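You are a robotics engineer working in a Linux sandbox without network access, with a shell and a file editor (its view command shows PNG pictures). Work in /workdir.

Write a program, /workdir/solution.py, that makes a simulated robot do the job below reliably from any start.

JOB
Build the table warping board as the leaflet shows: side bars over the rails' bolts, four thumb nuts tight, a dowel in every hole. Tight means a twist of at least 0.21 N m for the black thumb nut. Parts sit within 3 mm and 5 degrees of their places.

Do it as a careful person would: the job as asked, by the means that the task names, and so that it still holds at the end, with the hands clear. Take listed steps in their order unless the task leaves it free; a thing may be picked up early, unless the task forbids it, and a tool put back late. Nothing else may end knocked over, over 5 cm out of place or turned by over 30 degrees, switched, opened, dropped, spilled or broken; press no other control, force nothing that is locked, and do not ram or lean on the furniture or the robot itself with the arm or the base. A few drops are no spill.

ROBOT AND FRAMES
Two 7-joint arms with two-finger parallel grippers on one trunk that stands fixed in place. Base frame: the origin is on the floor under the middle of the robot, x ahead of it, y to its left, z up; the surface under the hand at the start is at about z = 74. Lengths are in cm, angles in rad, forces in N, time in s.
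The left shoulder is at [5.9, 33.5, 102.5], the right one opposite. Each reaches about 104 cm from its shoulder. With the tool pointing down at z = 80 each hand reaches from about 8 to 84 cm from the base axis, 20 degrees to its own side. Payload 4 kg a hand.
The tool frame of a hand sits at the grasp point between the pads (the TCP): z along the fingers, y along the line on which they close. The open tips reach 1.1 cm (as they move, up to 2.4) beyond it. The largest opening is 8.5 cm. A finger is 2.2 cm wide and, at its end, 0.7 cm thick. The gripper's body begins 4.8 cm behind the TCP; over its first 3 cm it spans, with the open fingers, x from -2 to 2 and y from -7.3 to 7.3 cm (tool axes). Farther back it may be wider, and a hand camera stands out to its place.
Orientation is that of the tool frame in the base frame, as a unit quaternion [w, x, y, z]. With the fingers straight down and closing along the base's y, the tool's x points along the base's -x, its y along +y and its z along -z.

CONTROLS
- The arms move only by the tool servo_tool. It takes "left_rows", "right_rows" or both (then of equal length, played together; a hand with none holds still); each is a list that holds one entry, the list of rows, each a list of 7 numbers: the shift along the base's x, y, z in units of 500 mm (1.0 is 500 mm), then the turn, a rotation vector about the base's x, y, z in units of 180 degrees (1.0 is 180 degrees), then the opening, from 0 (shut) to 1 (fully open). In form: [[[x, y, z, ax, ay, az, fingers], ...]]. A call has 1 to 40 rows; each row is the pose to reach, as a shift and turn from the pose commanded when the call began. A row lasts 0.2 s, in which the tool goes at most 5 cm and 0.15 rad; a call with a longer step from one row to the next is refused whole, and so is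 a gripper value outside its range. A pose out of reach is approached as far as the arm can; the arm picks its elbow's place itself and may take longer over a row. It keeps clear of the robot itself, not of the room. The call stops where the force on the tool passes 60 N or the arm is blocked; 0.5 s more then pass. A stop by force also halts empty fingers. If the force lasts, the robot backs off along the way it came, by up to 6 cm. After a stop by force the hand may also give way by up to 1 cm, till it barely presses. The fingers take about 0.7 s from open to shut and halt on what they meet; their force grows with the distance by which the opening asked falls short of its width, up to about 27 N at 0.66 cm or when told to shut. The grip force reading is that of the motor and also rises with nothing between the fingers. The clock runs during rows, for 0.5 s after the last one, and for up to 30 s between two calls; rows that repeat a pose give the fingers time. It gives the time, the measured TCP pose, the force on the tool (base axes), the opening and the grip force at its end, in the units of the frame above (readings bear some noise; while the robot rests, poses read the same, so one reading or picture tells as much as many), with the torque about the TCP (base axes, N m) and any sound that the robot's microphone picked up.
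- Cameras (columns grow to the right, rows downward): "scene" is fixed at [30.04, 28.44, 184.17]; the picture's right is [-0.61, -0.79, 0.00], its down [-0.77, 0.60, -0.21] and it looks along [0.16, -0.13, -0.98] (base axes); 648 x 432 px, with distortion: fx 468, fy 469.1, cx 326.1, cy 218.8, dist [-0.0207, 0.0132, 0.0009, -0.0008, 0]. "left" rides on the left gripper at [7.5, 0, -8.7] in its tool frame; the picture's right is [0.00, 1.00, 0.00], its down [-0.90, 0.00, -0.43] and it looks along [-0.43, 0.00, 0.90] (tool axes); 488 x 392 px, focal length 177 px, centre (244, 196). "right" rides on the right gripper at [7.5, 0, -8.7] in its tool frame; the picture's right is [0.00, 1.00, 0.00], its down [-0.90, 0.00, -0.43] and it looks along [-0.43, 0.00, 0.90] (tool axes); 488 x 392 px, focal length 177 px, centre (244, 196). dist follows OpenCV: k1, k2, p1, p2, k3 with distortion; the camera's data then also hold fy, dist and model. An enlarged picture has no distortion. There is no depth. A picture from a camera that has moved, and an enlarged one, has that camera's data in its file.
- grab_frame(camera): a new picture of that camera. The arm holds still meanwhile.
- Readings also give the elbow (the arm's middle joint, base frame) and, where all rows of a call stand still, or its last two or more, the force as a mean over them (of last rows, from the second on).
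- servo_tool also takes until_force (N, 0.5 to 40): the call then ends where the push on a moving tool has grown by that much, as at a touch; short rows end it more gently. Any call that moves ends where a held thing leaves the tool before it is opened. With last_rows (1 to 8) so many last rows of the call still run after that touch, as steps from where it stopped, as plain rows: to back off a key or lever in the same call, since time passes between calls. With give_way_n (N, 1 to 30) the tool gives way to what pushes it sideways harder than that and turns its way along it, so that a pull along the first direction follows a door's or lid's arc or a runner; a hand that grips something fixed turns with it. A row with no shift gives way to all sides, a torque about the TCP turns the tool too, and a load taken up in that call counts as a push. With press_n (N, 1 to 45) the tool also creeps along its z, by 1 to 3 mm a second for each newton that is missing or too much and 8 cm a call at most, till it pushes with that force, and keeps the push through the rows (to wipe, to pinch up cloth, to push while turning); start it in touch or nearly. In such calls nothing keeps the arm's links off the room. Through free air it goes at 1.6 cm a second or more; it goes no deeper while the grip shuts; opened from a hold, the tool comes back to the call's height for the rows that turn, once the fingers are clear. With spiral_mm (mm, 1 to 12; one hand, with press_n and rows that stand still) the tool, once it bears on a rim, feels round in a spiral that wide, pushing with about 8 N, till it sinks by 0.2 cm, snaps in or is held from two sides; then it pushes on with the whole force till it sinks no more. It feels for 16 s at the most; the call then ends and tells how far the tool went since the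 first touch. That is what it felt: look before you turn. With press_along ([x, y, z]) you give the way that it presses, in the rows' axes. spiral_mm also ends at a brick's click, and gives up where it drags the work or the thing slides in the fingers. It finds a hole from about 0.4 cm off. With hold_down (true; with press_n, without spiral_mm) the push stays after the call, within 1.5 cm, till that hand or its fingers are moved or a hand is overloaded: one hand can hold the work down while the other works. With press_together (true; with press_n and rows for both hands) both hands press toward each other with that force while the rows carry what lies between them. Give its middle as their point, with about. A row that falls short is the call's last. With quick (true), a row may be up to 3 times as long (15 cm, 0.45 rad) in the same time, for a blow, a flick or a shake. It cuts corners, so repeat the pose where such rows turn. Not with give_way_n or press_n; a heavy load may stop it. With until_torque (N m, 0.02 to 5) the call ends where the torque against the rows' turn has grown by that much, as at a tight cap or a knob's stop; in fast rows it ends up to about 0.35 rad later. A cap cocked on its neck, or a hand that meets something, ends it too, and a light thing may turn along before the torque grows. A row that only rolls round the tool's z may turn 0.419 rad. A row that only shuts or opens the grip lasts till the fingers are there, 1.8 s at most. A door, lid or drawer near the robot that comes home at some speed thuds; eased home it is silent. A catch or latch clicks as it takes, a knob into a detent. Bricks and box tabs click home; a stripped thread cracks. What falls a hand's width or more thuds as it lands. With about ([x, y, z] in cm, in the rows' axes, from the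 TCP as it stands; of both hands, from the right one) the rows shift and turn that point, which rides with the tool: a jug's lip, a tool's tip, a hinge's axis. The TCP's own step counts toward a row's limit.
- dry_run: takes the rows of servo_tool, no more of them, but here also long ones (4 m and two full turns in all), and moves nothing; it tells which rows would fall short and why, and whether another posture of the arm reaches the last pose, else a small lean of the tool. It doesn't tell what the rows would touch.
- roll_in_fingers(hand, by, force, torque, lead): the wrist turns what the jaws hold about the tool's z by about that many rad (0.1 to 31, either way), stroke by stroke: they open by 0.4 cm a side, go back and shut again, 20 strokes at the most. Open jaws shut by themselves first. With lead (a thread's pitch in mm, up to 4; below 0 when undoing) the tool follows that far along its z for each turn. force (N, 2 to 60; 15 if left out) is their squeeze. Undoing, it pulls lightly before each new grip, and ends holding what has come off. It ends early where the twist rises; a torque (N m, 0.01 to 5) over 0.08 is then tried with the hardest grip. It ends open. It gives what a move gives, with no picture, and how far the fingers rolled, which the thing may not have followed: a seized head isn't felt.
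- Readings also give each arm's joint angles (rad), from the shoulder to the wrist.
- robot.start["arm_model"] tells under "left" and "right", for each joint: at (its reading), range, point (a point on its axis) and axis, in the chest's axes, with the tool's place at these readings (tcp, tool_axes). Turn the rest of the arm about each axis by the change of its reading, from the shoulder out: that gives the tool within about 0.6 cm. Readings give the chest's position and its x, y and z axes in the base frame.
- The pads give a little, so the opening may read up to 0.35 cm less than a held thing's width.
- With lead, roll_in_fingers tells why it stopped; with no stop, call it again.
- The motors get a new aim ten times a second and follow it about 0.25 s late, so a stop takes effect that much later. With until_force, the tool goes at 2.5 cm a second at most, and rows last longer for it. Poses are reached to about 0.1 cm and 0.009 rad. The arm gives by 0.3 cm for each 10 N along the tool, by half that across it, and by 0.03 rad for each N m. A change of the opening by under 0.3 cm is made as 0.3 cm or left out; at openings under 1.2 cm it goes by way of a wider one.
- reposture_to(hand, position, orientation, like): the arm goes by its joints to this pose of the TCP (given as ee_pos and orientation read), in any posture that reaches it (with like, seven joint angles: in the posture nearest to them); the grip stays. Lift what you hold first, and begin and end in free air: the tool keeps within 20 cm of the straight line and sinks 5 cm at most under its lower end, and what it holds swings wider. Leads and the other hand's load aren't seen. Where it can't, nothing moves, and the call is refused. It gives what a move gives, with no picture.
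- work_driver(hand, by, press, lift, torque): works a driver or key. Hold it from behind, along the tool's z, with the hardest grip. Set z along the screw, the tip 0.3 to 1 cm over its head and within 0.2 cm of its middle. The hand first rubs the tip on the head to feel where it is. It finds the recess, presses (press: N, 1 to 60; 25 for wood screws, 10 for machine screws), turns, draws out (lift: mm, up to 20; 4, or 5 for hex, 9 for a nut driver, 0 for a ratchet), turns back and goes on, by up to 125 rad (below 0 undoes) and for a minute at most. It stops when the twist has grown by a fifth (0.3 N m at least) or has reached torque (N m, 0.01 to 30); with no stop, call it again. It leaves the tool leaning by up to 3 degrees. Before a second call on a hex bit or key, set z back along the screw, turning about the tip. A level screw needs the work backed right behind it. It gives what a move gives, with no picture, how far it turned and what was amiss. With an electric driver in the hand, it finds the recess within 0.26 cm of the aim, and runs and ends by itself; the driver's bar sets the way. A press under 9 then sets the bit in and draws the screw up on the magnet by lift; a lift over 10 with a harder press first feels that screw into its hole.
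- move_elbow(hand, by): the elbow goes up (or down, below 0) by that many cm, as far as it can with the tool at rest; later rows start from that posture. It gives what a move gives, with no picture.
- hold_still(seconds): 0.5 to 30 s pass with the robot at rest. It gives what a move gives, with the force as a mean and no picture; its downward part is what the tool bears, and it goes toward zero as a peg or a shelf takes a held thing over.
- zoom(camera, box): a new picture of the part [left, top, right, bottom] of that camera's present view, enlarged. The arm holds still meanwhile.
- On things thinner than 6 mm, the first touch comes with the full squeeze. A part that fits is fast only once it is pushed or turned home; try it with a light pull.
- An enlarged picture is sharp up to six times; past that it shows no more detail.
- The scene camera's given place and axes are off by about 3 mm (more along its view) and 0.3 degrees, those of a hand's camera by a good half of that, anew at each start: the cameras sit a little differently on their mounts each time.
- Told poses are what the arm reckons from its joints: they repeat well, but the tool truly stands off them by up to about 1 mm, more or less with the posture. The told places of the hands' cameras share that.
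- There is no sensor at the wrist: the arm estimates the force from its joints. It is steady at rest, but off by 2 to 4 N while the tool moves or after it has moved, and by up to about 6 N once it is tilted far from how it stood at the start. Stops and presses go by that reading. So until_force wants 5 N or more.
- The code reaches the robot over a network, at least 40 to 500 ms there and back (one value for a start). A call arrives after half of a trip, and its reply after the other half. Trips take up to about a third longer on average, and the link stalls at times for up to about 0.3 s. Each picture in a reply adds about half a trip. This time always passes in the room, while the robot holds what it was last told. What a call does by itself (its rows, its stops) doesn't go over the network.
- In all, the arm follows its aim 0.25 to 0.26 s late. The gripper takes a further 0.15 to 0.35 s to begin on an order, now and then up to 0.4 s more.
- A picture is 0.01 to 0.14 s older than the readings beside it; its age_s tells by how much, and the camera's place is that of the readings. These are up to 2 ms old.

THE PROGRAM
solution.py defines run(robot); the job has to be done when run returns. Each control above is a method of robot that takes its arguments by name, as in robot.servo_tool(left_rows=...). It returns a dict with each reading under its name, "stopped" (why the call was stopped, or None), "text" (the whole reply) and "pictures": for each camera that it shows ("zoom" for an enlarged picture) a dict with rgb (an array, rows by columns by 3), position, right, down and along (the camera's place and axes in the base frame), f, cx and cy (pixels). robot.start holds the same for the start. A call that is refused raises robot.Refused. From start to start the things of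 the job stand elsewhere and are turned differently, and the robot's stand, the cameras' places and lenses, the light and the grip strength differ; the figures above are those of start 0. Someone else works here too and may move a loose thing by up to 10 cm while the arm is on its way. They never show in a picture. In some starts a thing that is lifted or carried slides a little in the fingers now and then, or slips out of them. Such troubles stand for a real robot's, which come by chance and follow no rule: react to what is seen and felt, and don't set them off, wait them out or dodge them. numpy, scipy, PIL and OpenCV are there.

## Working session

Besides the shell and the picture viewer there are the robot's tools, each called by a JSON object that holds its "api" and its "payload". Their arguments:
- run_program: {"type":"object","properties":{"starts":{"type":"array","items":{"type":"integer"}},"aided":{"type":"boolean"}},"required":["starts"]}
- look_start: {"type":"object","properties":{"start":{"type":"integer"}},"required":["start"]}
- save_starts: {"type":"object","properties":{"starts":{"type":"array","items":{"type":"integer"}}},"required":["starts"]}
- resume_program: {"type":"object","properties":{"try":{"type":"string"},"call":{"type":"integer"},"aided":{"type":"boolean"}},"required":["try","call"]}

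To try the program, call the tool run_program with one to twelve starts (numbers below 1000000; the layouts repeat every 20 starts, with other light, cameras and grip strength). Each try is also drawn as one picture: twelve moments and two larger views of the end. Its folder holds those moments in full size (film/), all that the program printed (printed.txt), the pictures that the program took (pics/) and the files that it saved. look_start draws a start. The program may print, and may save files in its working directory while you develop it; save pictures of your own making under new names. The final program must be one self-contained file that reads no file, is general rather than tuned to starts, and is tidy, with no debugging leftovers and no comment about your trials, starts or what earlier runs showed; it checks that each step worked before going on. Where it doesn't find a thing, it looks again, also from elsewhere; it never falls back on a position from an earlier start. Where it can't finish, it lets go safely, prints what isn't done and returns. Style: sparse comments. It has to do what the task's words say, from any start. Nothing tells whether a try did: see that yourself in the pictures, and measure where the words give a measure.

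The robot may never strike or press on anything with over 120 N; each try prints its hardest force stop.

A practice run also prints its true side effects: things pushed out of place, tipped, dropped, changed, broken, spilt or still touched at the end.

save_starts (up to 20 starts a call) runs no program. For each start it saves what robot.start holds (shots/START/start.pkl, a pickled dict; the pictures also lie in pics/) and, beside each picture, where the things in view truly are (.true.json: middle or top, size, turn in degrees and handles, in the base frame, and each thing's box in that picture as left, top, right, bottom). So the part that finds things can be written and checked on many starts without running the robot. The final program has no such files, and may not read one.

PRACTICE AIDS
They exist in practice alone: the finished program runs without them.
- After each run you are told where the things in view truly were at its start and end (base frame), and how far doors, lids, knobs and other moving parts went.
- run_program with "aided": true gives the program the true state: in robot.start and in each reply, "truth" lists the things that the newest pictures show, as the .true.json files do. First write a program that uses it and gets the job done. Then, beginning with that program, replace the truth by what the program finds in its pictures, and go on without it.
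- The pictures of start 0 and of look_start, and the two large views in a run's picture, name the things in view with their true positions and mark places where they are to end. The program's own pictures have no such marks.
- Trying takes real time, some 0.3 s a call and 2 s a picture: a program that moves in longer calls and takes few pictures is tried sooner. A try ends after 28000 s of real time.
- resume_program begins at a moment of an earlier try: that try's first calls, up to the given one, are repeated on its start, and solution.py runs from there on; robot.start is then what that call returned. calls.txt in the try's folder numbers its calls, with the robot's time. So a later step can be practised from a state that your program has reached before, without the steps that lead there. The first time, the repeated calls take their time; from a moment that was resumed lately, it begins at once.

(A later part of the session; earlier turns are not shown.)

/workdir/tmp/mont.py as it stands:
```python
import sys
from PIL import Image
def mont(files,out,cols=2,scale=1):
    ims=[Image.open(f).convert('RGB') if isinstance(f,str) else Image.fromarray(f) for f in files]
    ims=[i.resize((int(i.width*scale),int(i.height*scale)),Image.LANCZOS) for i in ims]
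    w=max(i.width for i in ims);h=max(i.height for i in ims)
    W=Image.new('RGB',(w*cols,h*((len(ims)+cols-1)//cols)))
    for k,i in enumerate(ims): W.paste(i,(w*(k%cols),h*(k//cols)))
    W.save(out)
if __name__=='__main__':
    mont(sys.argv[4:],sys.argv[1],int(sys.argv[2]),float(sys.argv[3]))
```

View /workdir/tmp/m.png

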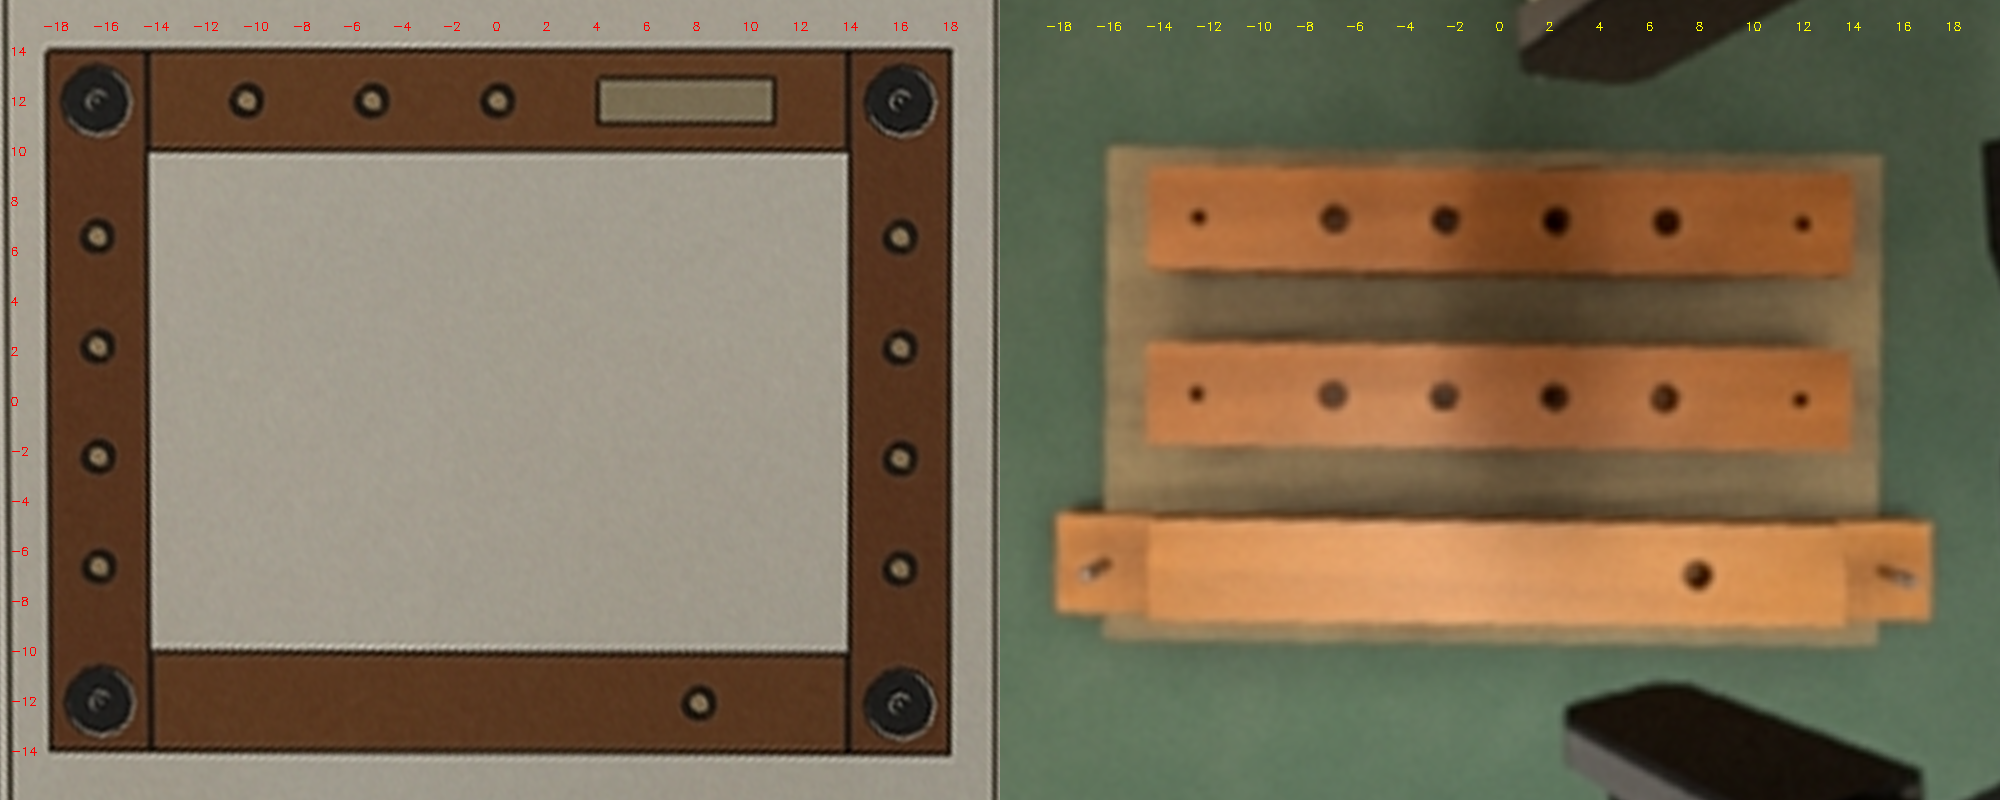

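```bash
cd /workdir; cat > tmp/cams.py <<'E'
import pickle,numpy as np
from scipy.spatial.transform import Rotation as R
import sys; sys.path.insert(0,'tmp')
from mont import mont
ims=[];imr=[]
for i in range(20):
    s=pickle.load(open(f'shots/{i}/start.pkl','rb'))
    o=[]
    for h in ['left','right']:
        p=s['pictures'][h]; q=s[h+'_orientation']; Rt=R.from_quat([*q[1:],q[0]]).as_matrix()
        o.append((((p['position']-s[h+'_ee_pos'])@Rt).round(2).tolist(),(p['along']@Rt).round(3).tolist(),p['f'],p['cx'],p['cy'],p.get('dist'),p['rgb'].shape[:2]))
    print(i,o,s['left_joint angles'][::2],s['right_joint angles'][::2])
    ims.append(s['pictures']['left']['rgb'][:290]);imr.append(s['pictures']['right']['rgb'][:290])
mont(ims,'tmp/l.png',4);mont(imr,'tmp/r.png',4)
E
python3 tmp/cams.py
```

```text
0 [([7.52, 0.01, -8.85], [-0.429, 0.001, 0.903], 177.3, 244.0, 196.0, None, (392, 488)), ([7.57, -0.03, -8.74], [-0.43, 0.002, 0.903], 177.3, 244.0, 196.0, None, (392, 488))] [-0.192, -0.553, 0.201, 2.758] [-0.241, -0.86, 0.389, 2.524]
1 [([7.48, -0.04, -8.86], [-0.431, 0.0, 0.902], 177.3, 244.0, 196.0, None, (392, 488)), ([7.43, -0.01, -8.8], [-0.431, 0.001, 0.902], 177.3, 244.0, 196.0, None, (392, 488))] [0.368, -0.342, 0.138, 2.442] [0.625, 1.281, -0.642, -2.456]
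2 [([7.47, 0.02, -8.83], [-0.43, -0.0, 0.903], 177.3, 244.0, 196.0, None, (392, 488)), ([7.53, 0.06, -8.79], [-0.429, -0.0, 0.903], 177.3, 244.0, 196.0, None, (392, 488))] [-0.236, -0.536, 0.154, 2.841] [-0.206, -0.808, 0.215, 2.527]
3 [([7.47, -0.03, -8.92], [-0.43, -0.001, 0.903], 177.3, 244.0, 196.0, None, (392, 488)), ([7.43, 0.05, -8.75], [-0.43, -0.001, 0.903], 177.3, 244.0, 196.0, None, (392, 488))] [0.031, -0.56, 0.29, 2.538] [-0.426, -1.122, 0.532, 2.424]
4 [([7.55, 0.05, -8.87], [-0.431, -0.001, 0.903], 177.3, 244.0, 196.0, None, (392, 488)), ([7.58, -0.04, -8.77], [-0.429, -0.001, 0.903], 177.3, 244.0, 196.0, None, (392, 488))] [-0.304, -1.068, 0.339, 2.388] [-0.442, -1.079, 0.501, 2.463]
5 [([7.5, 0.01, -8.82], [-0.43, -0.0, 0.903], 177.3, 244.0, 196.0, None, (392, 488)), ([7.43, -0.02, -8.76], [-0.429, -0.0, 0.903], 177.3, 244.0, 196.0, None, (392, 488))] [-0.086, -0.386, 0.129, 2.827] [-0.391, -1.072, 0.51, 2.436]
6 [([7.47, 0.03, -8.88], [-0.429, -0.001, 0.903], 177.3, 244.0, 196.0, None, (392, 488)), ([7.55, 0.08, -8.75], [-0.43, -0.0, 0.903], 177.3, 244.0, 196.0, None, (392, 488))] [0.323, -0.372, 0.152, 2.442] [-0.539, -1.199, 0.548, 2.44]
7 [([7.53, -0.05, -8.85], [-0.432, -0.002, 0.902], 177.3, 244.0, 196.0, None, (392, 488)), ([7.46, -0.02, -8.75], [-0.432, -0.001, 0.902], 177.3, 244.0, 196.0, None, (392, 488))] [-0.213, -0.829, 0.393, 2.508] [-0.503, -0.995, 0.489, 2.604]
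8 [([7.47, 0.02, -8.85], [-0.431, 0.0, 0.903], 177.3, 244.0, 196.0, None, (392, 488)), ([7.51, 0.05, -8.79], [-0.431, 0.001, 0.903], 177.3, 244.0, 196.0, None, (392, 488))] [-0.836, -1.688, 0.695, 2.36] [-0.087, -0.726, 0.34, 2.527]
9 [([7.57, 0.0, -8.89], [-0.43, 0.0, 0.903], 177.3, 244.0, 196.0, None, (392, 488)), ([7.51, -0.06, -8.79], [-0.429, -0.001, 0.903], 177.3, 244.0, 196.0, None, (392, 488))] [-0.028, -0.752, 0.271, 2.403] [-0.733, -1.478, 0.677, 2.354]
10 [([7.46, -0.04, -8.84], [-0.429, 0.0, 0.903], 177.3, 244.0, 196.0, None, (392, 488)), ([7.43, -0.02, -8.79], [-0.43, 0.0, 0.903], 177.3, 244.0, 196.0, None, (392, 488))] [0.044, -0.611, 0.202, 2.475] [-0.368, -0.974, 0.473, 2.475]
11 [([7.46, 0.02, -8.85], [-0.43, -0.001, 0.903], 177.3, 244.0, 196.0, None, (392, 488)), ([7.5, 0.09, -8.75], [-0.431, -0.0, 0.902], 177.3, 244.0, 196.0, None, (392, 488))] [-0.424, -0.897, 0.316, 2.669] [0.033, -0.648, 0.218, 2.457]
12 [([7.51, 0.03, -8.84], [-0.43, 0.003, 0.903], 177.3, 244.0, 196.0, None, (392, 488)), ([7.52, 0.03, -8.76], [-0.43, 0.002, 0.903], 177.3, 244.0, 196.0, None, (392, 488))] [0.162, -0.461, 0.15, 2.513] [-0.412, -1.101, 0.492, 2.463]
13 [([7.51, 0.02, -8.84], [-0.431, 0.001, 0.902], 177.3, 244.0, 196.0, None, (392, 488)), ([7.57, -0.04, -8.76], [-0.431, -0.001, 0.902], 177.3, 244.0, 196.0, None, (392, 488))] [-0.147, -0.628, 0.264, 2.642] [-0.34, -1.018, 0.483, 2.45]
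14 [([7.51, 0.01, -8.85], [-0.429, -0.001, 0.903], 177.3, 244.0, 196.0, None, (392, 488)), ([7.53, -0.06, -8.75], [-0.43, -0.001, 0.903], 177.3, 244.0, 196.0, None, (392, 488))] [-0.672, -1.155, 0.394, 2.648] [0.337, -0.335, 0.133, 2.466]
15 [([7.49, -0.02, -8.88], [-0.432, 0.0, 0.902], 177.3, 244.0, 196.0, None, (392, 488)), ([7.41, -0.0, -8.76], [-0.431, 0.0, 0.902], 177.3, 244.0, 196.0, None, (392, 488))] [-0.543, -1.23, 0.508, 2.485] [-0.044, -0.667, 0.34, 2.513]
16 [([7.48, 0.02, -8.87], [-0.43, -0.001, 0.903], 177.3, 244.0, 196.0, None, (392, 488)), ([7.51, 0.09, -8.8], [-0.429, 0.0, 0.903], 177.3, 244.0, 196.0, None, (392, 488))] [-0.215, -0.654, 0.264, 2.676] [-0.628, -1.297, 0.504, 2.515]
17 [([7.55, -0.01, -8.84], [-0.432, -0.002, 0.902], 177.3, 244.0, 196.0, None, (392, 488)), ([7.56, -0.08, -8.76], [-0.432, -0.002, 0.902], 177.3, 244.0, 196.0, None, (392, 488))] [-0.473, -1.257, 0.635, 2.334] [0.021, -0.63, 0.318, 2.512]
18 [([7.55, -0.03, -8.9], [-0.431, -0.001, 0.902], 177.3, 244.0, 196.0, None, (392, 488)), ([7.52, -0.1, -8.75], [-0.431, -0.001, 0.902], 177.3, 244.0, 196.0, None, (392, 488))] [-0.173, -0.513, 0.199, 2.761] [0.403, -0.29, 0.113, 2.464]
19 [([7.52, -0.06, -8.9], [-0.429, -0.001, 0.903], 177.3, 244.0, 196.0, None, (392, 488)), ([7.45, -0.0, -8.74], [-0.43, -0.001, 0.903], 177.3, 244.0, 196.0, None, (392, 488))] [-0.286, -0.876, 0.405, 2.52] [0.028, -0.684, 0.356, 2.47]
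```

View /workdir/tmp/l.png

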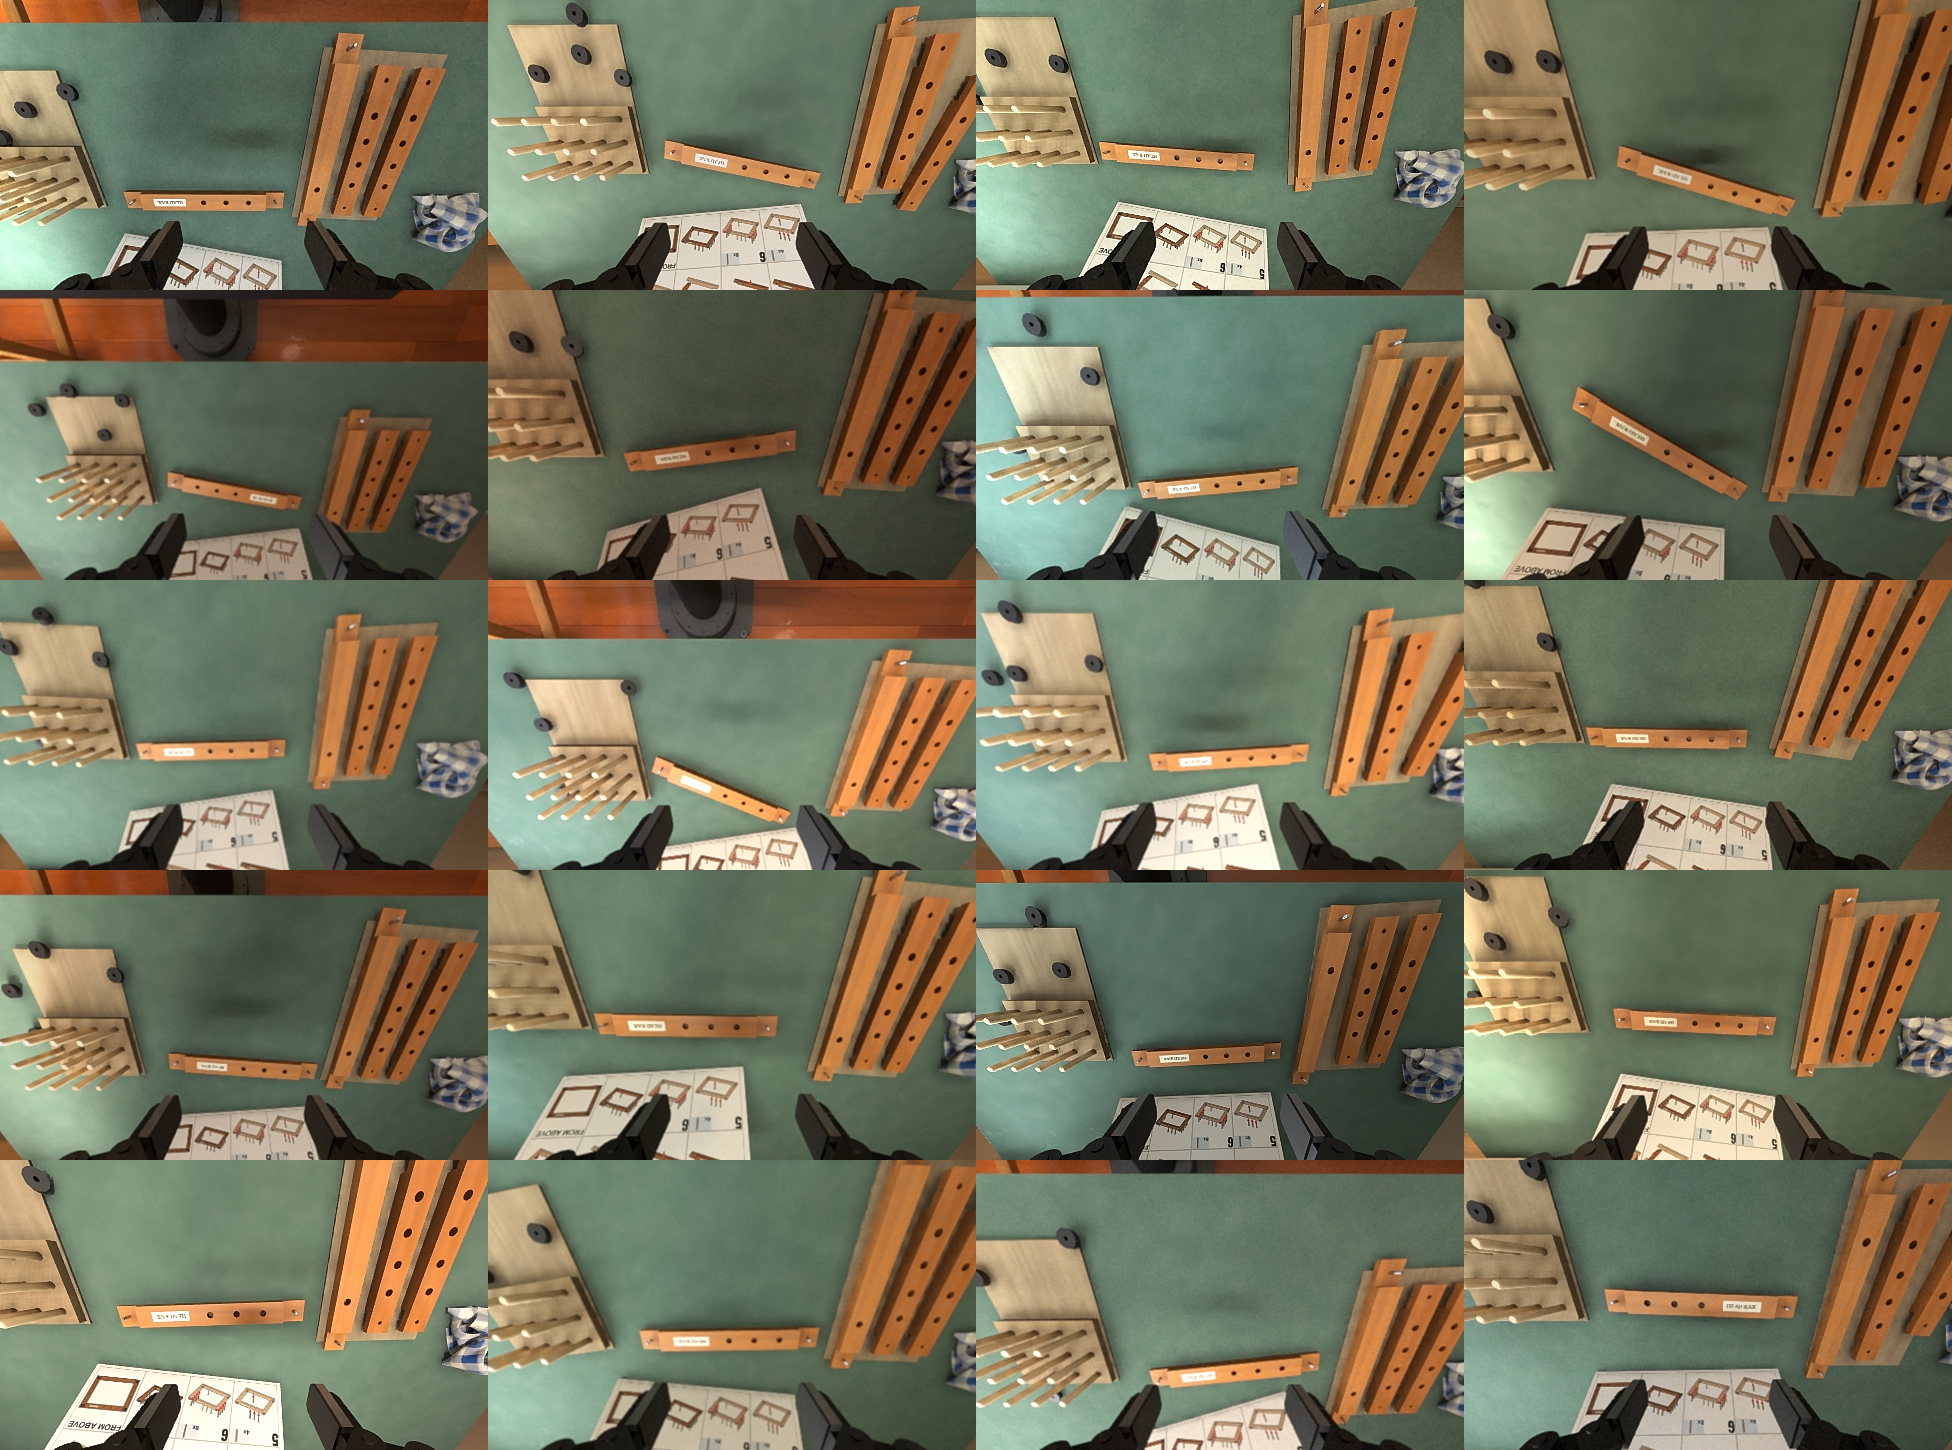

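View /workdir/tmp/r.png

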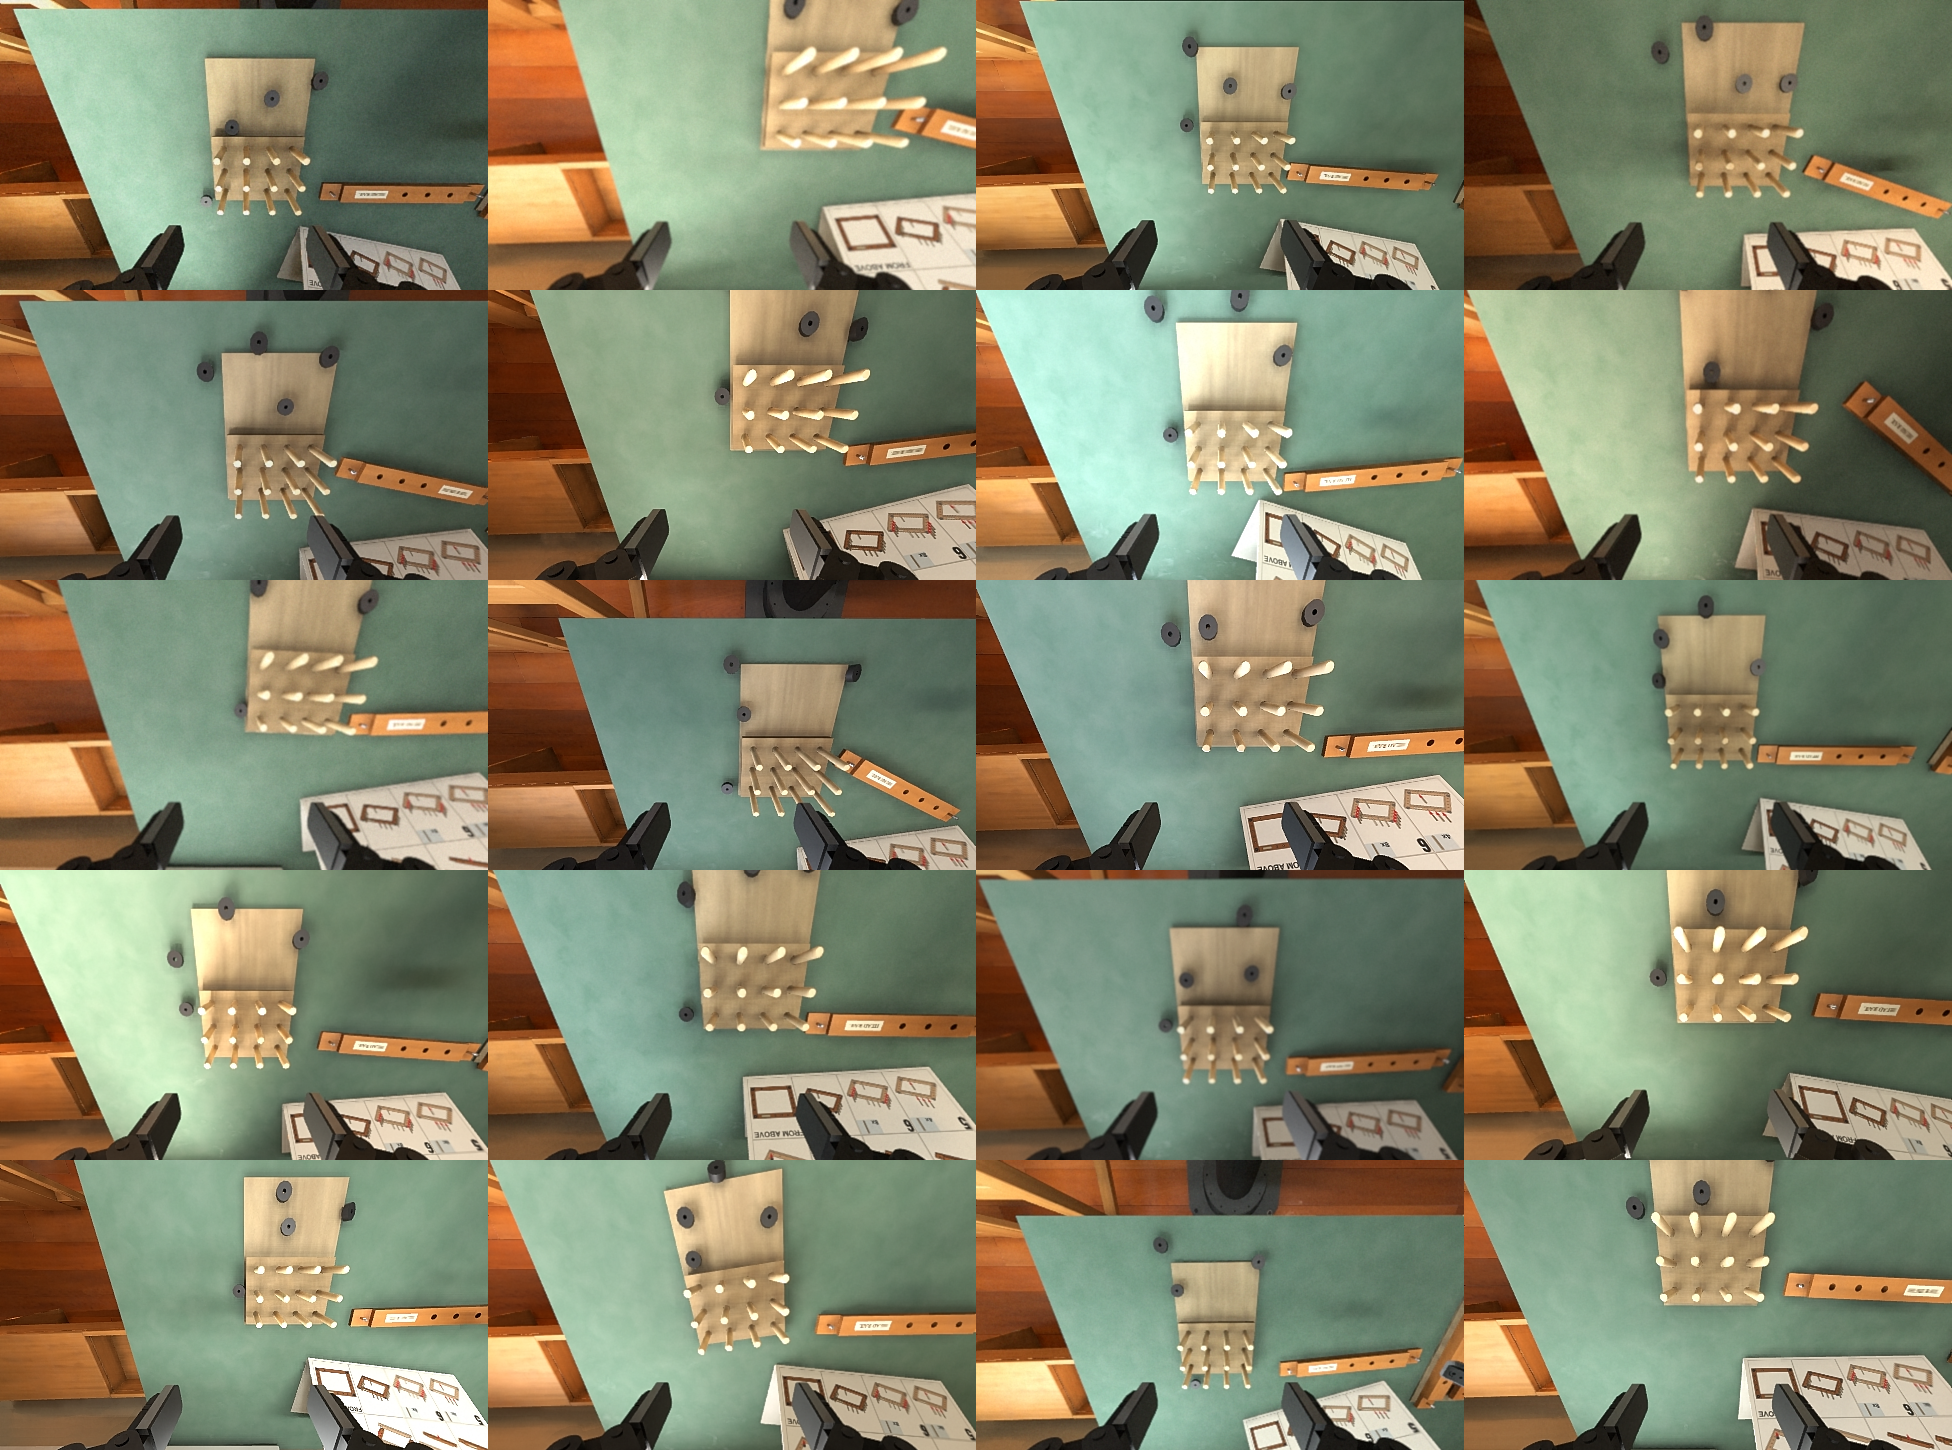

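```bash
cd /workdir; cat > lib0.py <<'E'
import numpy as np, pickle, time
from PIL import Image
from scipy.spatial.transform import Rotation as R

def quat(q): return R.from_quat([q[1],q[2],q[3],q[0]])
def down(yaw, pitch=0, roll=0):
    return R.from_euler('z',yaw)*R.from_euler('x',roll)*R.from_euler('y',np.pi+pitch)
def proj(p,P):
    d=np.asarray(P,float)-p['position']; z=d@p['along']
    return np.stack([p['cx']+p['f']*(d@p['right'])/z,p['cy']+p['f']*(d@p['down'])/z],-1)
class Arm:
    def __init__(s,robot,side):
        s.r=robot; s.side=side; st=robot.start
        s.p=np.array(st[side+'_ee_pos']); s.R=quat(st[side+'_orientation']); s.g=st[side+'_gripper_width']/8.5
        s.g=min(s.g,1); s.last=st
    def go(s,p=None,Rt=None,g=None,step=4.0,hold=0,v=False,**kw):
        p=s.p if p is None else np.array(p,float); Rt=s.R if Rt is None else Rt; g=s.g if g is None else g
        d=p-s.p; rv=(Rt*s.R.inv()).as_rotvec()
        n=int(max(1,np.ceil(np.linalg.norm(d)/step),np.ceil(np.linalg.norm(rv)/0.14)))
        rows=[[*(d*k/n/50),*(rv*k/n/np.pi),g] for k in range(1,n+1)]
        rows+= [rows[-1]]*hold
        rows=[[float(x) for x in r] for r in rows]
        r=s.r.servo_tool(**{s.side+'_rows':[rows]},**kw)
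        s.p=p; s.R=Rt; s.g=g; s.last=r
        m=np.array(r[s.side+'_ee_pos'])
        e=(quat(r[s.side+'_orientation'])*Rt.inv()).as_rotvec()
        print(s.side,'->',p.round(2),'err',(m-p).round(2),e.round(3),r[s.side+'_ft_force'],r[s.side+'_gripper_width'],r[s.side+'_joint angles'],r['stopped'])
        if v or r['stopped'] or np.linalg.norm(m-p)>1: 
            print('   TEXT',[l for l in r['text'].split('\n') if not l.startswith(('left_','right_','chest','clock'))])
            s.p=m; s.R=quat(r[s.side+'_orientation'])
        return r
    def zoom(s,P,z):
        pos=s.p+s.R.apply([7.5,0,-8.8])
        c=dict(position=pos,right=s.R.apply([0,1,0]),down=s.R.apply([-0.903,0,-0.43]),along=s.R.apply([-0.43,0,0.903]),f=177.3,cx=244,cy=196)
        u,v=proj(c,P); w,h=244/z,196/z
        u=np.clip(u,w,488-w); v=np.clip(v,h,392-h)
        r=s.r.zoom(camera=s.side,box=[float(u-w),float(v-h),float(u+w),float(v+h)])
        p=r['pictures']['zoom']; p['tcp']=s.last[s.side+'_ee_pos']; p['q']=s.last[s.side+'_orientation']; p['j']=s.last[s.side+'_joint angles']
        return r
def save(r,name):
    for k,p in r['pictures'].items():
        Image.fromarray(p['rgb']).save(name+'.png'); pickle.dump(p,open(name+'.pkl','wb'))
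E
cat lib0.py > solution.py; cat >> solution.py <<'E'
def run(robot):
    L=Arm(robot,'left'); Rr=Arm(robot,'right')
    t0=time.time()
    Rr.go([35,-35,100])
    H=np.array([50.5,11.8+5,76.4])
    k=0
    for yaw in [0,60,120,180,240,300]:
        Rt=down(np.radians(yaw))
        for dz,dx in [(14,3),(6,0)]:
            L.go(H+[0,0,dz]-Rt.apply([dx,0,0]),Rt)
            r=L.zoom(H,2.5 if dz>10 else 1.8); save(r,f'c{k:02d}'); k+=1
    L.go(H+[0,0,12],down(np.radians(180)))
    for pi,ro in [(0.35,0),(-0.2,0),(0,0.35),(0,-0.35)]:
        Rt=down(np.radians(180),pi,ro)
        L.go(H-Rt.apply([3,0,12]),Rt)
        r=L.zoom(H,2.5); save(r,f'c{k:02d}'); k+=1
    print(r.keys(), r['text'])
    B=np.array([50.78,27.8,76.5])
    L.go(B+[0,0,6],down(np.radians(180)))
    save(L.zoom(B,6),'b0')
    L.go(B+[-4,0,3.5],down(np.radians(180)))
    save(L.zoom(B,6),'b1')
    L.go(B+[4,0,3.5],down(np.radians(180)))
    save(L.zoom(B,6),'b2')
    L.go(H+[0,0,3.5],down(np.radians(180)))
    save(L.zoom(H,6),'b3')
    L.go(H+[-6,0,3.5],down(np.radians(180)))
    save(L.zoom(H,6),'b4')
    B=np.array([45.6-11.97,49.8+0.84,77])
    L.go(B+[0,0,10])
    L.go(B+[-3,0,3.5])
    save(L.zoom(B,6),'b5')
    # small steps
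    for d in [0.02,0.02,0.02,0.05,0.05,-0.02,-0.02,-0.05]:
        L.go(L.p+[d,d,0])
    print(time.time()-t0)
E
```

```text
(no output)
```

{"api": "run_program", "payload": {"starts": [13]}}

```text
start 13: the program ran to its end; ended at 53 s after 55 calls; force stops 0; side effects: none; picture: runs/005_start13/film.png
truly, at the start (base frame, cm): head rail middle [50.5, 11.8, 75.7], turned -91.0 degrees; foot rail middle [45.0, 42.8, 76.3], turned -4.0 degrees; side bar middle [45.6, 49.8, 75.8], turned -94.0 degrees; side bar middle [46.1, 56.7, 75.8], turned -94.0 degrees; birch dowel middle [39.5, -10.7, 80.3], turned -90.0 degrees; birch dowel middle [39.5, -15.2, 80.3], turned -90.0 degrees; birch dowel middle [39.5, -19.7, 80.3], turned -90.0 degrees; birch dowel middle [39.5, -24.2, 80.3], turned -90.0 degrees; birch dowel middle [44.0, -10.7, 80.3], turned -90.0 degrees; birch dowel middle [44.0, -15.2, 80.3], turned -90.0 degrees; birch dowel middle [44.0, -19.7, 80.3], turned -90.0 degrees; birch dowel middle [44.0, -24.2, 80.3], turned -90.0 degrees; birch dowel middle [48.5, -10.7, 80.3], turned -90.0 degrees; birch dowel middle [48.5, -15.2, 80.3], turned -90.0 degrees; birch dowel middle [48.5, -19.7, 80.3], turned -90.0 degrees; birch dowel middle [48.5, -24.2, 80.3], turned -90.0 degrees
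truly, at the end (base frame, cm): head rail middle [50.5, 11.8, 75.7], turned -91.0 degrees; foot rail middle [45.0, 42.8, 76.3], turned -4.0 degrees; side bar middle [45.6, 49.8, 75.8], turned -94.0 degrees; side bar middle [46.1, 56.7, 75.8], turned -94.0 degrees; birch dowel middle [39.5, -10.7, 80.3], turned -90.0 degrees; birch dowel middle [39.5, -15.2, 80.3], turned -90.0 degrees; birch dowel middle [39.5, -19.7, 80.3], turned -90.0 degrees; birch dowel middle [39.5, -24.2, 80.3], turned -90.0 degrees; birch dowel middle [44.0, -10.7, 80.3], turned -90.0 degrees; birch dowel middle [44.0, -15.2, 80.3], turned -90.0 degrees; birch dowel middle [44.0, -19.7, 80.3], turned -90.0 degrees; birch dowel middle [44.0, -24.2, 80.3], turned -90.0 degrees; birch dowel middle [48.5, -10.7, 80.3], turned -90.0 degrees; birch dowel middle [48.5, -15.2, 80.3], turned -90.0 degrees; birch dowel middle [48.5, -19.7, 80.3], turned -90.0 degrees; birch dowel middle [48.5, -24.2, 80.3], turned -90.0 degrees
[0.855, 0.693, 0.367, 1.531, 0.068, 1.14, -0.583] None
dict_keys(['stopped', 'text', '2.50 times; it has an f, cx and cy of its own', 'pictures']) 2.50 times; it has an f, cx and cy of its own
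left -> [50.78 27.8  82.5 ] err [ 0.04 -0.13 -0.03] [-0.002 -0.002  0.002] [0.1, -0.4, -0.6] 8.53 [0.23, 0.613, 0.173, 1.808, -0.15, 0.731, 0.021] None
left -> [46.78 27.8  80.  ] err [-0.02  0.   -0.01] [-0.002 -0.002  0.   ] [1.2, 1.0, -0.2] 8.53 [0.234, 0.6, 0.155, 1.965, -0.162, 0.586, 0.03] None
left -> [54.78 27.8  80.  ] err [ 0.09 -0.04  0.  ] [-0.002  0.002  0.002] [0.0, -0.3, -0.5] 8.53 [0.204, 0.724, 0.159, 1.677, -0.157, 0.754, 0.03] None
left -> [50.5 16.8 79.9] err [-0.02  0.    0.  ] [ 0.002 -0.002  0.002] [1.1, 1.4, -0.2] 8.53 [0.461, 0.696, 0.171, 1.747, -0.164, 0.71, -0.206] None
left -> [44.5 16.8 79.9] err [-0.02 -0.04  0.  ] [-0.002 -0.006  0.   ] [1.9, 0.5, -0.8] 8.53 [0.511, 0.611, 0.164, 1.946, -0.168, 0.592, -0.237] None
left -> [33.63 50.64 87.  ] err [-0.05 -0.01 -0.01] [-0.004 -0.004  0.   ] [1.2, -0.7, -1.4] 8.53 [-0.394, 0.316, 0.229, 2.157, -0.119, 0.679, 0.703] None
left -> [30.63 50.64 80.5 ] err [0.04 0.02 0.02] [-0.002 -0.002  0.   ] [1.0, -0.3, 0.1] 8.53 [-0.497, 0.445, 0.169, 2.302, -0.19, 0.407, 0.826] None
left -> [30.65 50.66 80.5 ] err [0.04 0.05 0.01] [-0.002 -0.002  0.002] [0.3, -0.1, -0.2] 8.53 [-0.497, 0.447, 0.169, 2.3, -0.19, 0.407, 0.826] None
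left -> [30.67 50.68 80.5 ] err [0.02 0.02 0.  ] [-0.002 -0.002  0.002] [0.4, -0.1, -0.1] 8.53 [-0.497, 0.447, 0.169, 2.302, -0.19, 0.405, 0.826] None
left -> [30.69 50.7  80.5 ] err [ 0.   -0.    0.01] [-0.002 -0.002  0.002] [0.3, -0.1, -0.1] 8.53 [-0.497, 0.447, 0.169, 2.302, -0.19, 0.407, 0.826] None
left -> [30.74 50.75 80.5 ] err [ 0.07 -0.02  0.  ] [-0.002 -0.002  0.002] [-0.2, -0.1, -0.2] 8.53 [-0.497, 0.447, 0.169, 2.299, -0.19, 0.408, 0.824] None
left -> [30.79 50.8  80.5 ] err [ 0.01 -0.07  0.  ] [-0.002 -0.002  0.002] [-0.2, -0.1, -0.1] 8.53 [-0.497, 0.449, 0.169, 2.299, -0.19, 0.408, 0.824] None
left -> [30.77 50.78 80.5 ] err [ 0.04 -0.04  0.  ] [-0.002 -0.002  0.002] [-0.2, -0.1, -0.1] 8.53 [-0.497, 0.447, 0.169, 2.299, -0.19, 0.408, 0.824] None
left -> [30.75 50.76 80.5 ] err [ 0.05 -0.03  0.  ] [-0.002 -0.002  0.002] [-0.2, -0.1, -0.2] 8.53 [-0.497, 0.447, 0.169, 2.299, -0.19, 0.408, 0.824] None
left -> [30.7  50.71 80.5 ] err [-0.   -0.03  0.03] [-0.002 -0.002  0.002] [0.0, 0.0, -0.2] 8.53 [-0.497, 0.447, 0.168, 2.302, -0.19, 0.405, 0.826] None
24.213524103164673
```

```bash
cd /workdir/runs/005*; cat printed.txt; python3 ../../tmp/mont.py ../../tmp/m.png 4 1 b?.png c00.png c03.png
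```

```text
right -> [ 35. -35. 100.] err [-0.02 -0.03 -0.06] [-0.    -0.004  0.002] [-1.5, 3.2, -3.3] 8.53 [-1.3, 0.157, -1.344, 1.981, 0.168, 1.126, 3.03] None
left -> [53.5 16.8 90.4] err [ 0.07  0.   -0.08] [0.002 0.002 0.002] [1.0, -0.2, -0.7] 8.53 [-0.01, 0.665, -0.565, 1.506, 0.382, 1.086, 2.501] None
left -> [50.5 16.8 82.4] err [ 0.06  0.02 -0.06] [-0.     0.     0.002] [1.5, -0.4, 0.8] 8.53 [0.017, 0.724, -0.518, 1.707, 0.459, 0.834, 2.4] None
left -> [52.  19.4 90.4] err [ 0.06 -0.01 -0.06] [ 0.002  0.004 -0.002] [0.0, 0.3, -1.3] 8.53 [0.11, 0.565, -0.274, 1.597, 0.173, 1.007, 1.66] None
left -> [50.5 16.8 82.4] err [ 0.04  0.05 -0.06] [ 0.002  0.001 -0.004] [1.0, 0.6, -0.5] 8.53 [0.185, 0.674, -0.25, 1.712, 0.22, 0.785, 1.56] None
left -> [49.  19.4 90.4] err [0.03 0.04 0.06] [-0.002  0.001 -0.   ] [0.8, -0.3, -0.7] 8.53 [0.298, 0.483, -0.003, 1.709, -0.002, 0.949, 0.745] None
left -> [50.5 16.8 82.4] err [ 0.06 -0.02 -0.03] [ 0.     0.004 -0.004] [-0.3, 0.5, -0.8] 8.53 [0.34, 0.654, -0.009, 1.716, 0.007, 0.775, 0.7] None
left -> [47.5 16.8 90.4] err [ 0.05 -0.06  0.03] [-0.002 -0.006  0.004] [0.8, -0.1, -1.8] 8.53 [0.586, 0.478, 0.312, 1.74, -0.175, 0.946, -0.209] None
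left -> [50.5 16.8 82.4] err [ 0.03 -0.03  0.02] [-0.    -0.002  0.   ] [-0.7, 1.0, 0.4] 8.53 [0.52, 0.656, 0.265, 1.73, -0.229, 0.784, -0.145] None
left -> [49.  14.2 90.4] err [-0.04  0.01  0.02] [-0.004 -0.005 -0.002] [0.9, 0.6, -1.4] 8.53 [0.81, 0.564, 0.616, 1.67, -0.374, 1.021, -1.117] None
left -> [50.5 16.8 82.4] err [-0.05  0.03 -0.03] [-0.003 -0.002 -0.003] [0.8, 0.4, 0.7] 8.53 [0.691, 0.693, 0.538, 1.742, -0.463, 0.833, -0.981] None
left -> [52.  14.2 90.4] err [ 0.04 -0.06 -0.03] [-0.001 -0.002 -0.002] [0.0, 1.4, -1.6] 8.53 [0.901, 0.693, 0.869, 1.567, -0.565, 1.145, -2.0] None
left -> [50.5 16.8 82.4] err [ 0.04 -0.01 -0.06] [-0.001 -0.002 -0.002] [0.7, 0.3, 1.0] 8.53 [0.848, 0.77, 0.808, 1.744, -0.679, 0.93, -1.848] None
left -> [50.5 16.8 88.4] err [ 0.06 -0.03  0.03] [-0.    -0.002 -0.002] [1.3, 1.0, -1.0] 8.53 [0.55, 0.564, 0.309, 1.667, -0.201, 0.941, -0.168] None
left -> [43.57 16.8  86.64] err [ 0.04 -0.05  0.07] [-0.002  0.002  0.002] [1.0, 0.3, 0.5] 8.53 [0.941, 0.368, 0.515, 2.229, -0.075, 0.279, -0.415] None
left -> [49.94 16.8  88.76] err [-0.06 -0.09  0.02] [-0.    -0.002 -0.004] [0.1, 0.1, -0.7] 8.53 [0.379, 0.66, 0.11, 1.468, -0.131, 1.211, -0.223] None
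left -> [47.5  20.91 87.67] err [ 0.06 -0.07 -0.  ] [ 0.002 -0.002 -0.002] [1.1, -1.8, -1.0] 8.53 [-0.068, 0.499, -0.145, 1.887, -0.401, 0.778, 0.234] None
left -> [47.5  12.69 87.67] err [ 0.06  0.02 -0.02] [-0.002  0.001  0.004] [1.5, 2.2, -0.8] 8.53 [0.855, 0.693, 0.367, 1.531, 0.068, 1.14, -0.583] None
dict_keys(['stopped', 'text', '2.50 times; it has an f, cx and cy of its own', 'pictures']) 2.50 times; it has an f, cx and cy of its own
left -> [50.78 27.8  82.5 ] err [ 0.04 -0.13 -0.03] [-0.002 -0.002  0.002] [0.1, -0.4, -0.6] 8.53 [0.23, 0.613, 0.173, 1.808, -0.15, 0.731, 0.021] None
left -> [46.78 27.8  80.  ] err [-0.02  0.   -0.01] [-0.002 -0.002  0.   ] [1.2, 1.0, -0.2] 8.53 [0.234, 0.6, 0.155, 1.965, -0.162, 0.586, 0.03] None
left -> [54.78 27.8  80.  ] err [ 0.09 -0.04  0.  ] [-0.002  0.002  0.002] [0.0, -0.3, -0.5] 8.53 [0.204, 0.724, 0.159, 1.677, -0.157, 0.754, 0.03] None
left -> [50.5 16.8 79.9] err [-0.02  0.    0.  ] [ 0.002 -0.002  0.002] [1.1, 1.4, -0.2] 8.53 [0.461, 0.696, 0.171, 1.747, -0.164, 0.71, -0.206] None
left -> [44.5 16.8 79.9] err [-0.02 -0.04  0.  ] [-0.002 -0.006  0.   ] [1.9, 0.5, -0.8] 8.53 [0.511, 0.611, 0.164, 1.946, -0.168, 0.592, -0.237] None
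left -> [33.63 50.64 87.  ] err [-0.05 -0.01 -0.01] [-0.004 -0.004  0.   ] [1.2, -0.7, -1.4] 8.53 [-0.394, 0.316, 0.229, 2.157, -0.119, 0.679, 0.703] None
left -> [30.63 50.64 80.5 ] err [0.04 0.02 0.02] [-0.002 -0.002  0.   ] [1.0, -0.3, 0.1] 8.53 [-0.497, 0.445, 0.169, 2.302, -0.19, 0.407, 0.826] None
left -> [30.65 50.66 80.5 ] err [0.04 0.05 0.01] [-0.002 -0.002  0.002] [0.3, -0.1, -0.2] 8.53 [-0.497, 0.447, 0.169, 2.3, -0.19, 0.407, 0.826] None
left -> [30.67 50.68 80.5 ] err [0.02 0.02 0.  ] [-0.002 -0.002  0.002] [0.4, -0.1, -0.1] 8.53 [-0.497, 0.447, 0.169, 2.302, -0.19, 0.405, 0.826] None
left -> [30.69 50.7  80.5 ] err [ 0.   -0.    0.01] [-0.002 -0.002  0.002] [0.3, -0.1, -0.1] 8.53 [-0.497, 0.447, 0.169, 2.302, -0.19, 0.407, 0.826] None
left -> [30.74 50.75 80.5 ] err [ 0.07 -0.02  0.  ] [-0.002 -0.002  0.002] [-0.2, -0.1, -0.2] 8.53 [-0.497, 0.447, 0.169, 2.299, -0.19, 0.408, 0.824] None
left -> [30.79 50.8  80.5 ] err [ 0.01 -0.07  0.  ] [-0.002 -0.002  0.002] [-0.2, -0.1, -0.1] 8.53 [-0.497, 0.449, 0.169, 2.299, -0.19, 0.408, 0.824] None
left -> [30.77 50.78 80.5 ] err [ 0.04 -0.04  0.  ] [-0.002 -0.002  0.002] [-0.2, -0.1, -0.1] 8.53 [-0.497, 0.447, 0.169, 2.299, -0.19, 0.408, 0.824] None
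left -> [30.75 50.76 80.5 ] err [ 0.05 -0.03  0.  ] [-0.002 -0.002  0.002] [-0.2, -0.1, -0.2] 8.53 [-0.497, 0.447, 0.169, 2.299, -0.19, 0.408, 0.824] None
left -> [30.7  50.71 80.5 ] err [-0.   -0.03  0.03] [-0.002 -0.002  0.002] [0.0, 0.0, -0.2] 8.53 [-0.497, 0.447, 0.168, 2.302, -0.19, 0.405, 0.826] None
24.213524103164673
```

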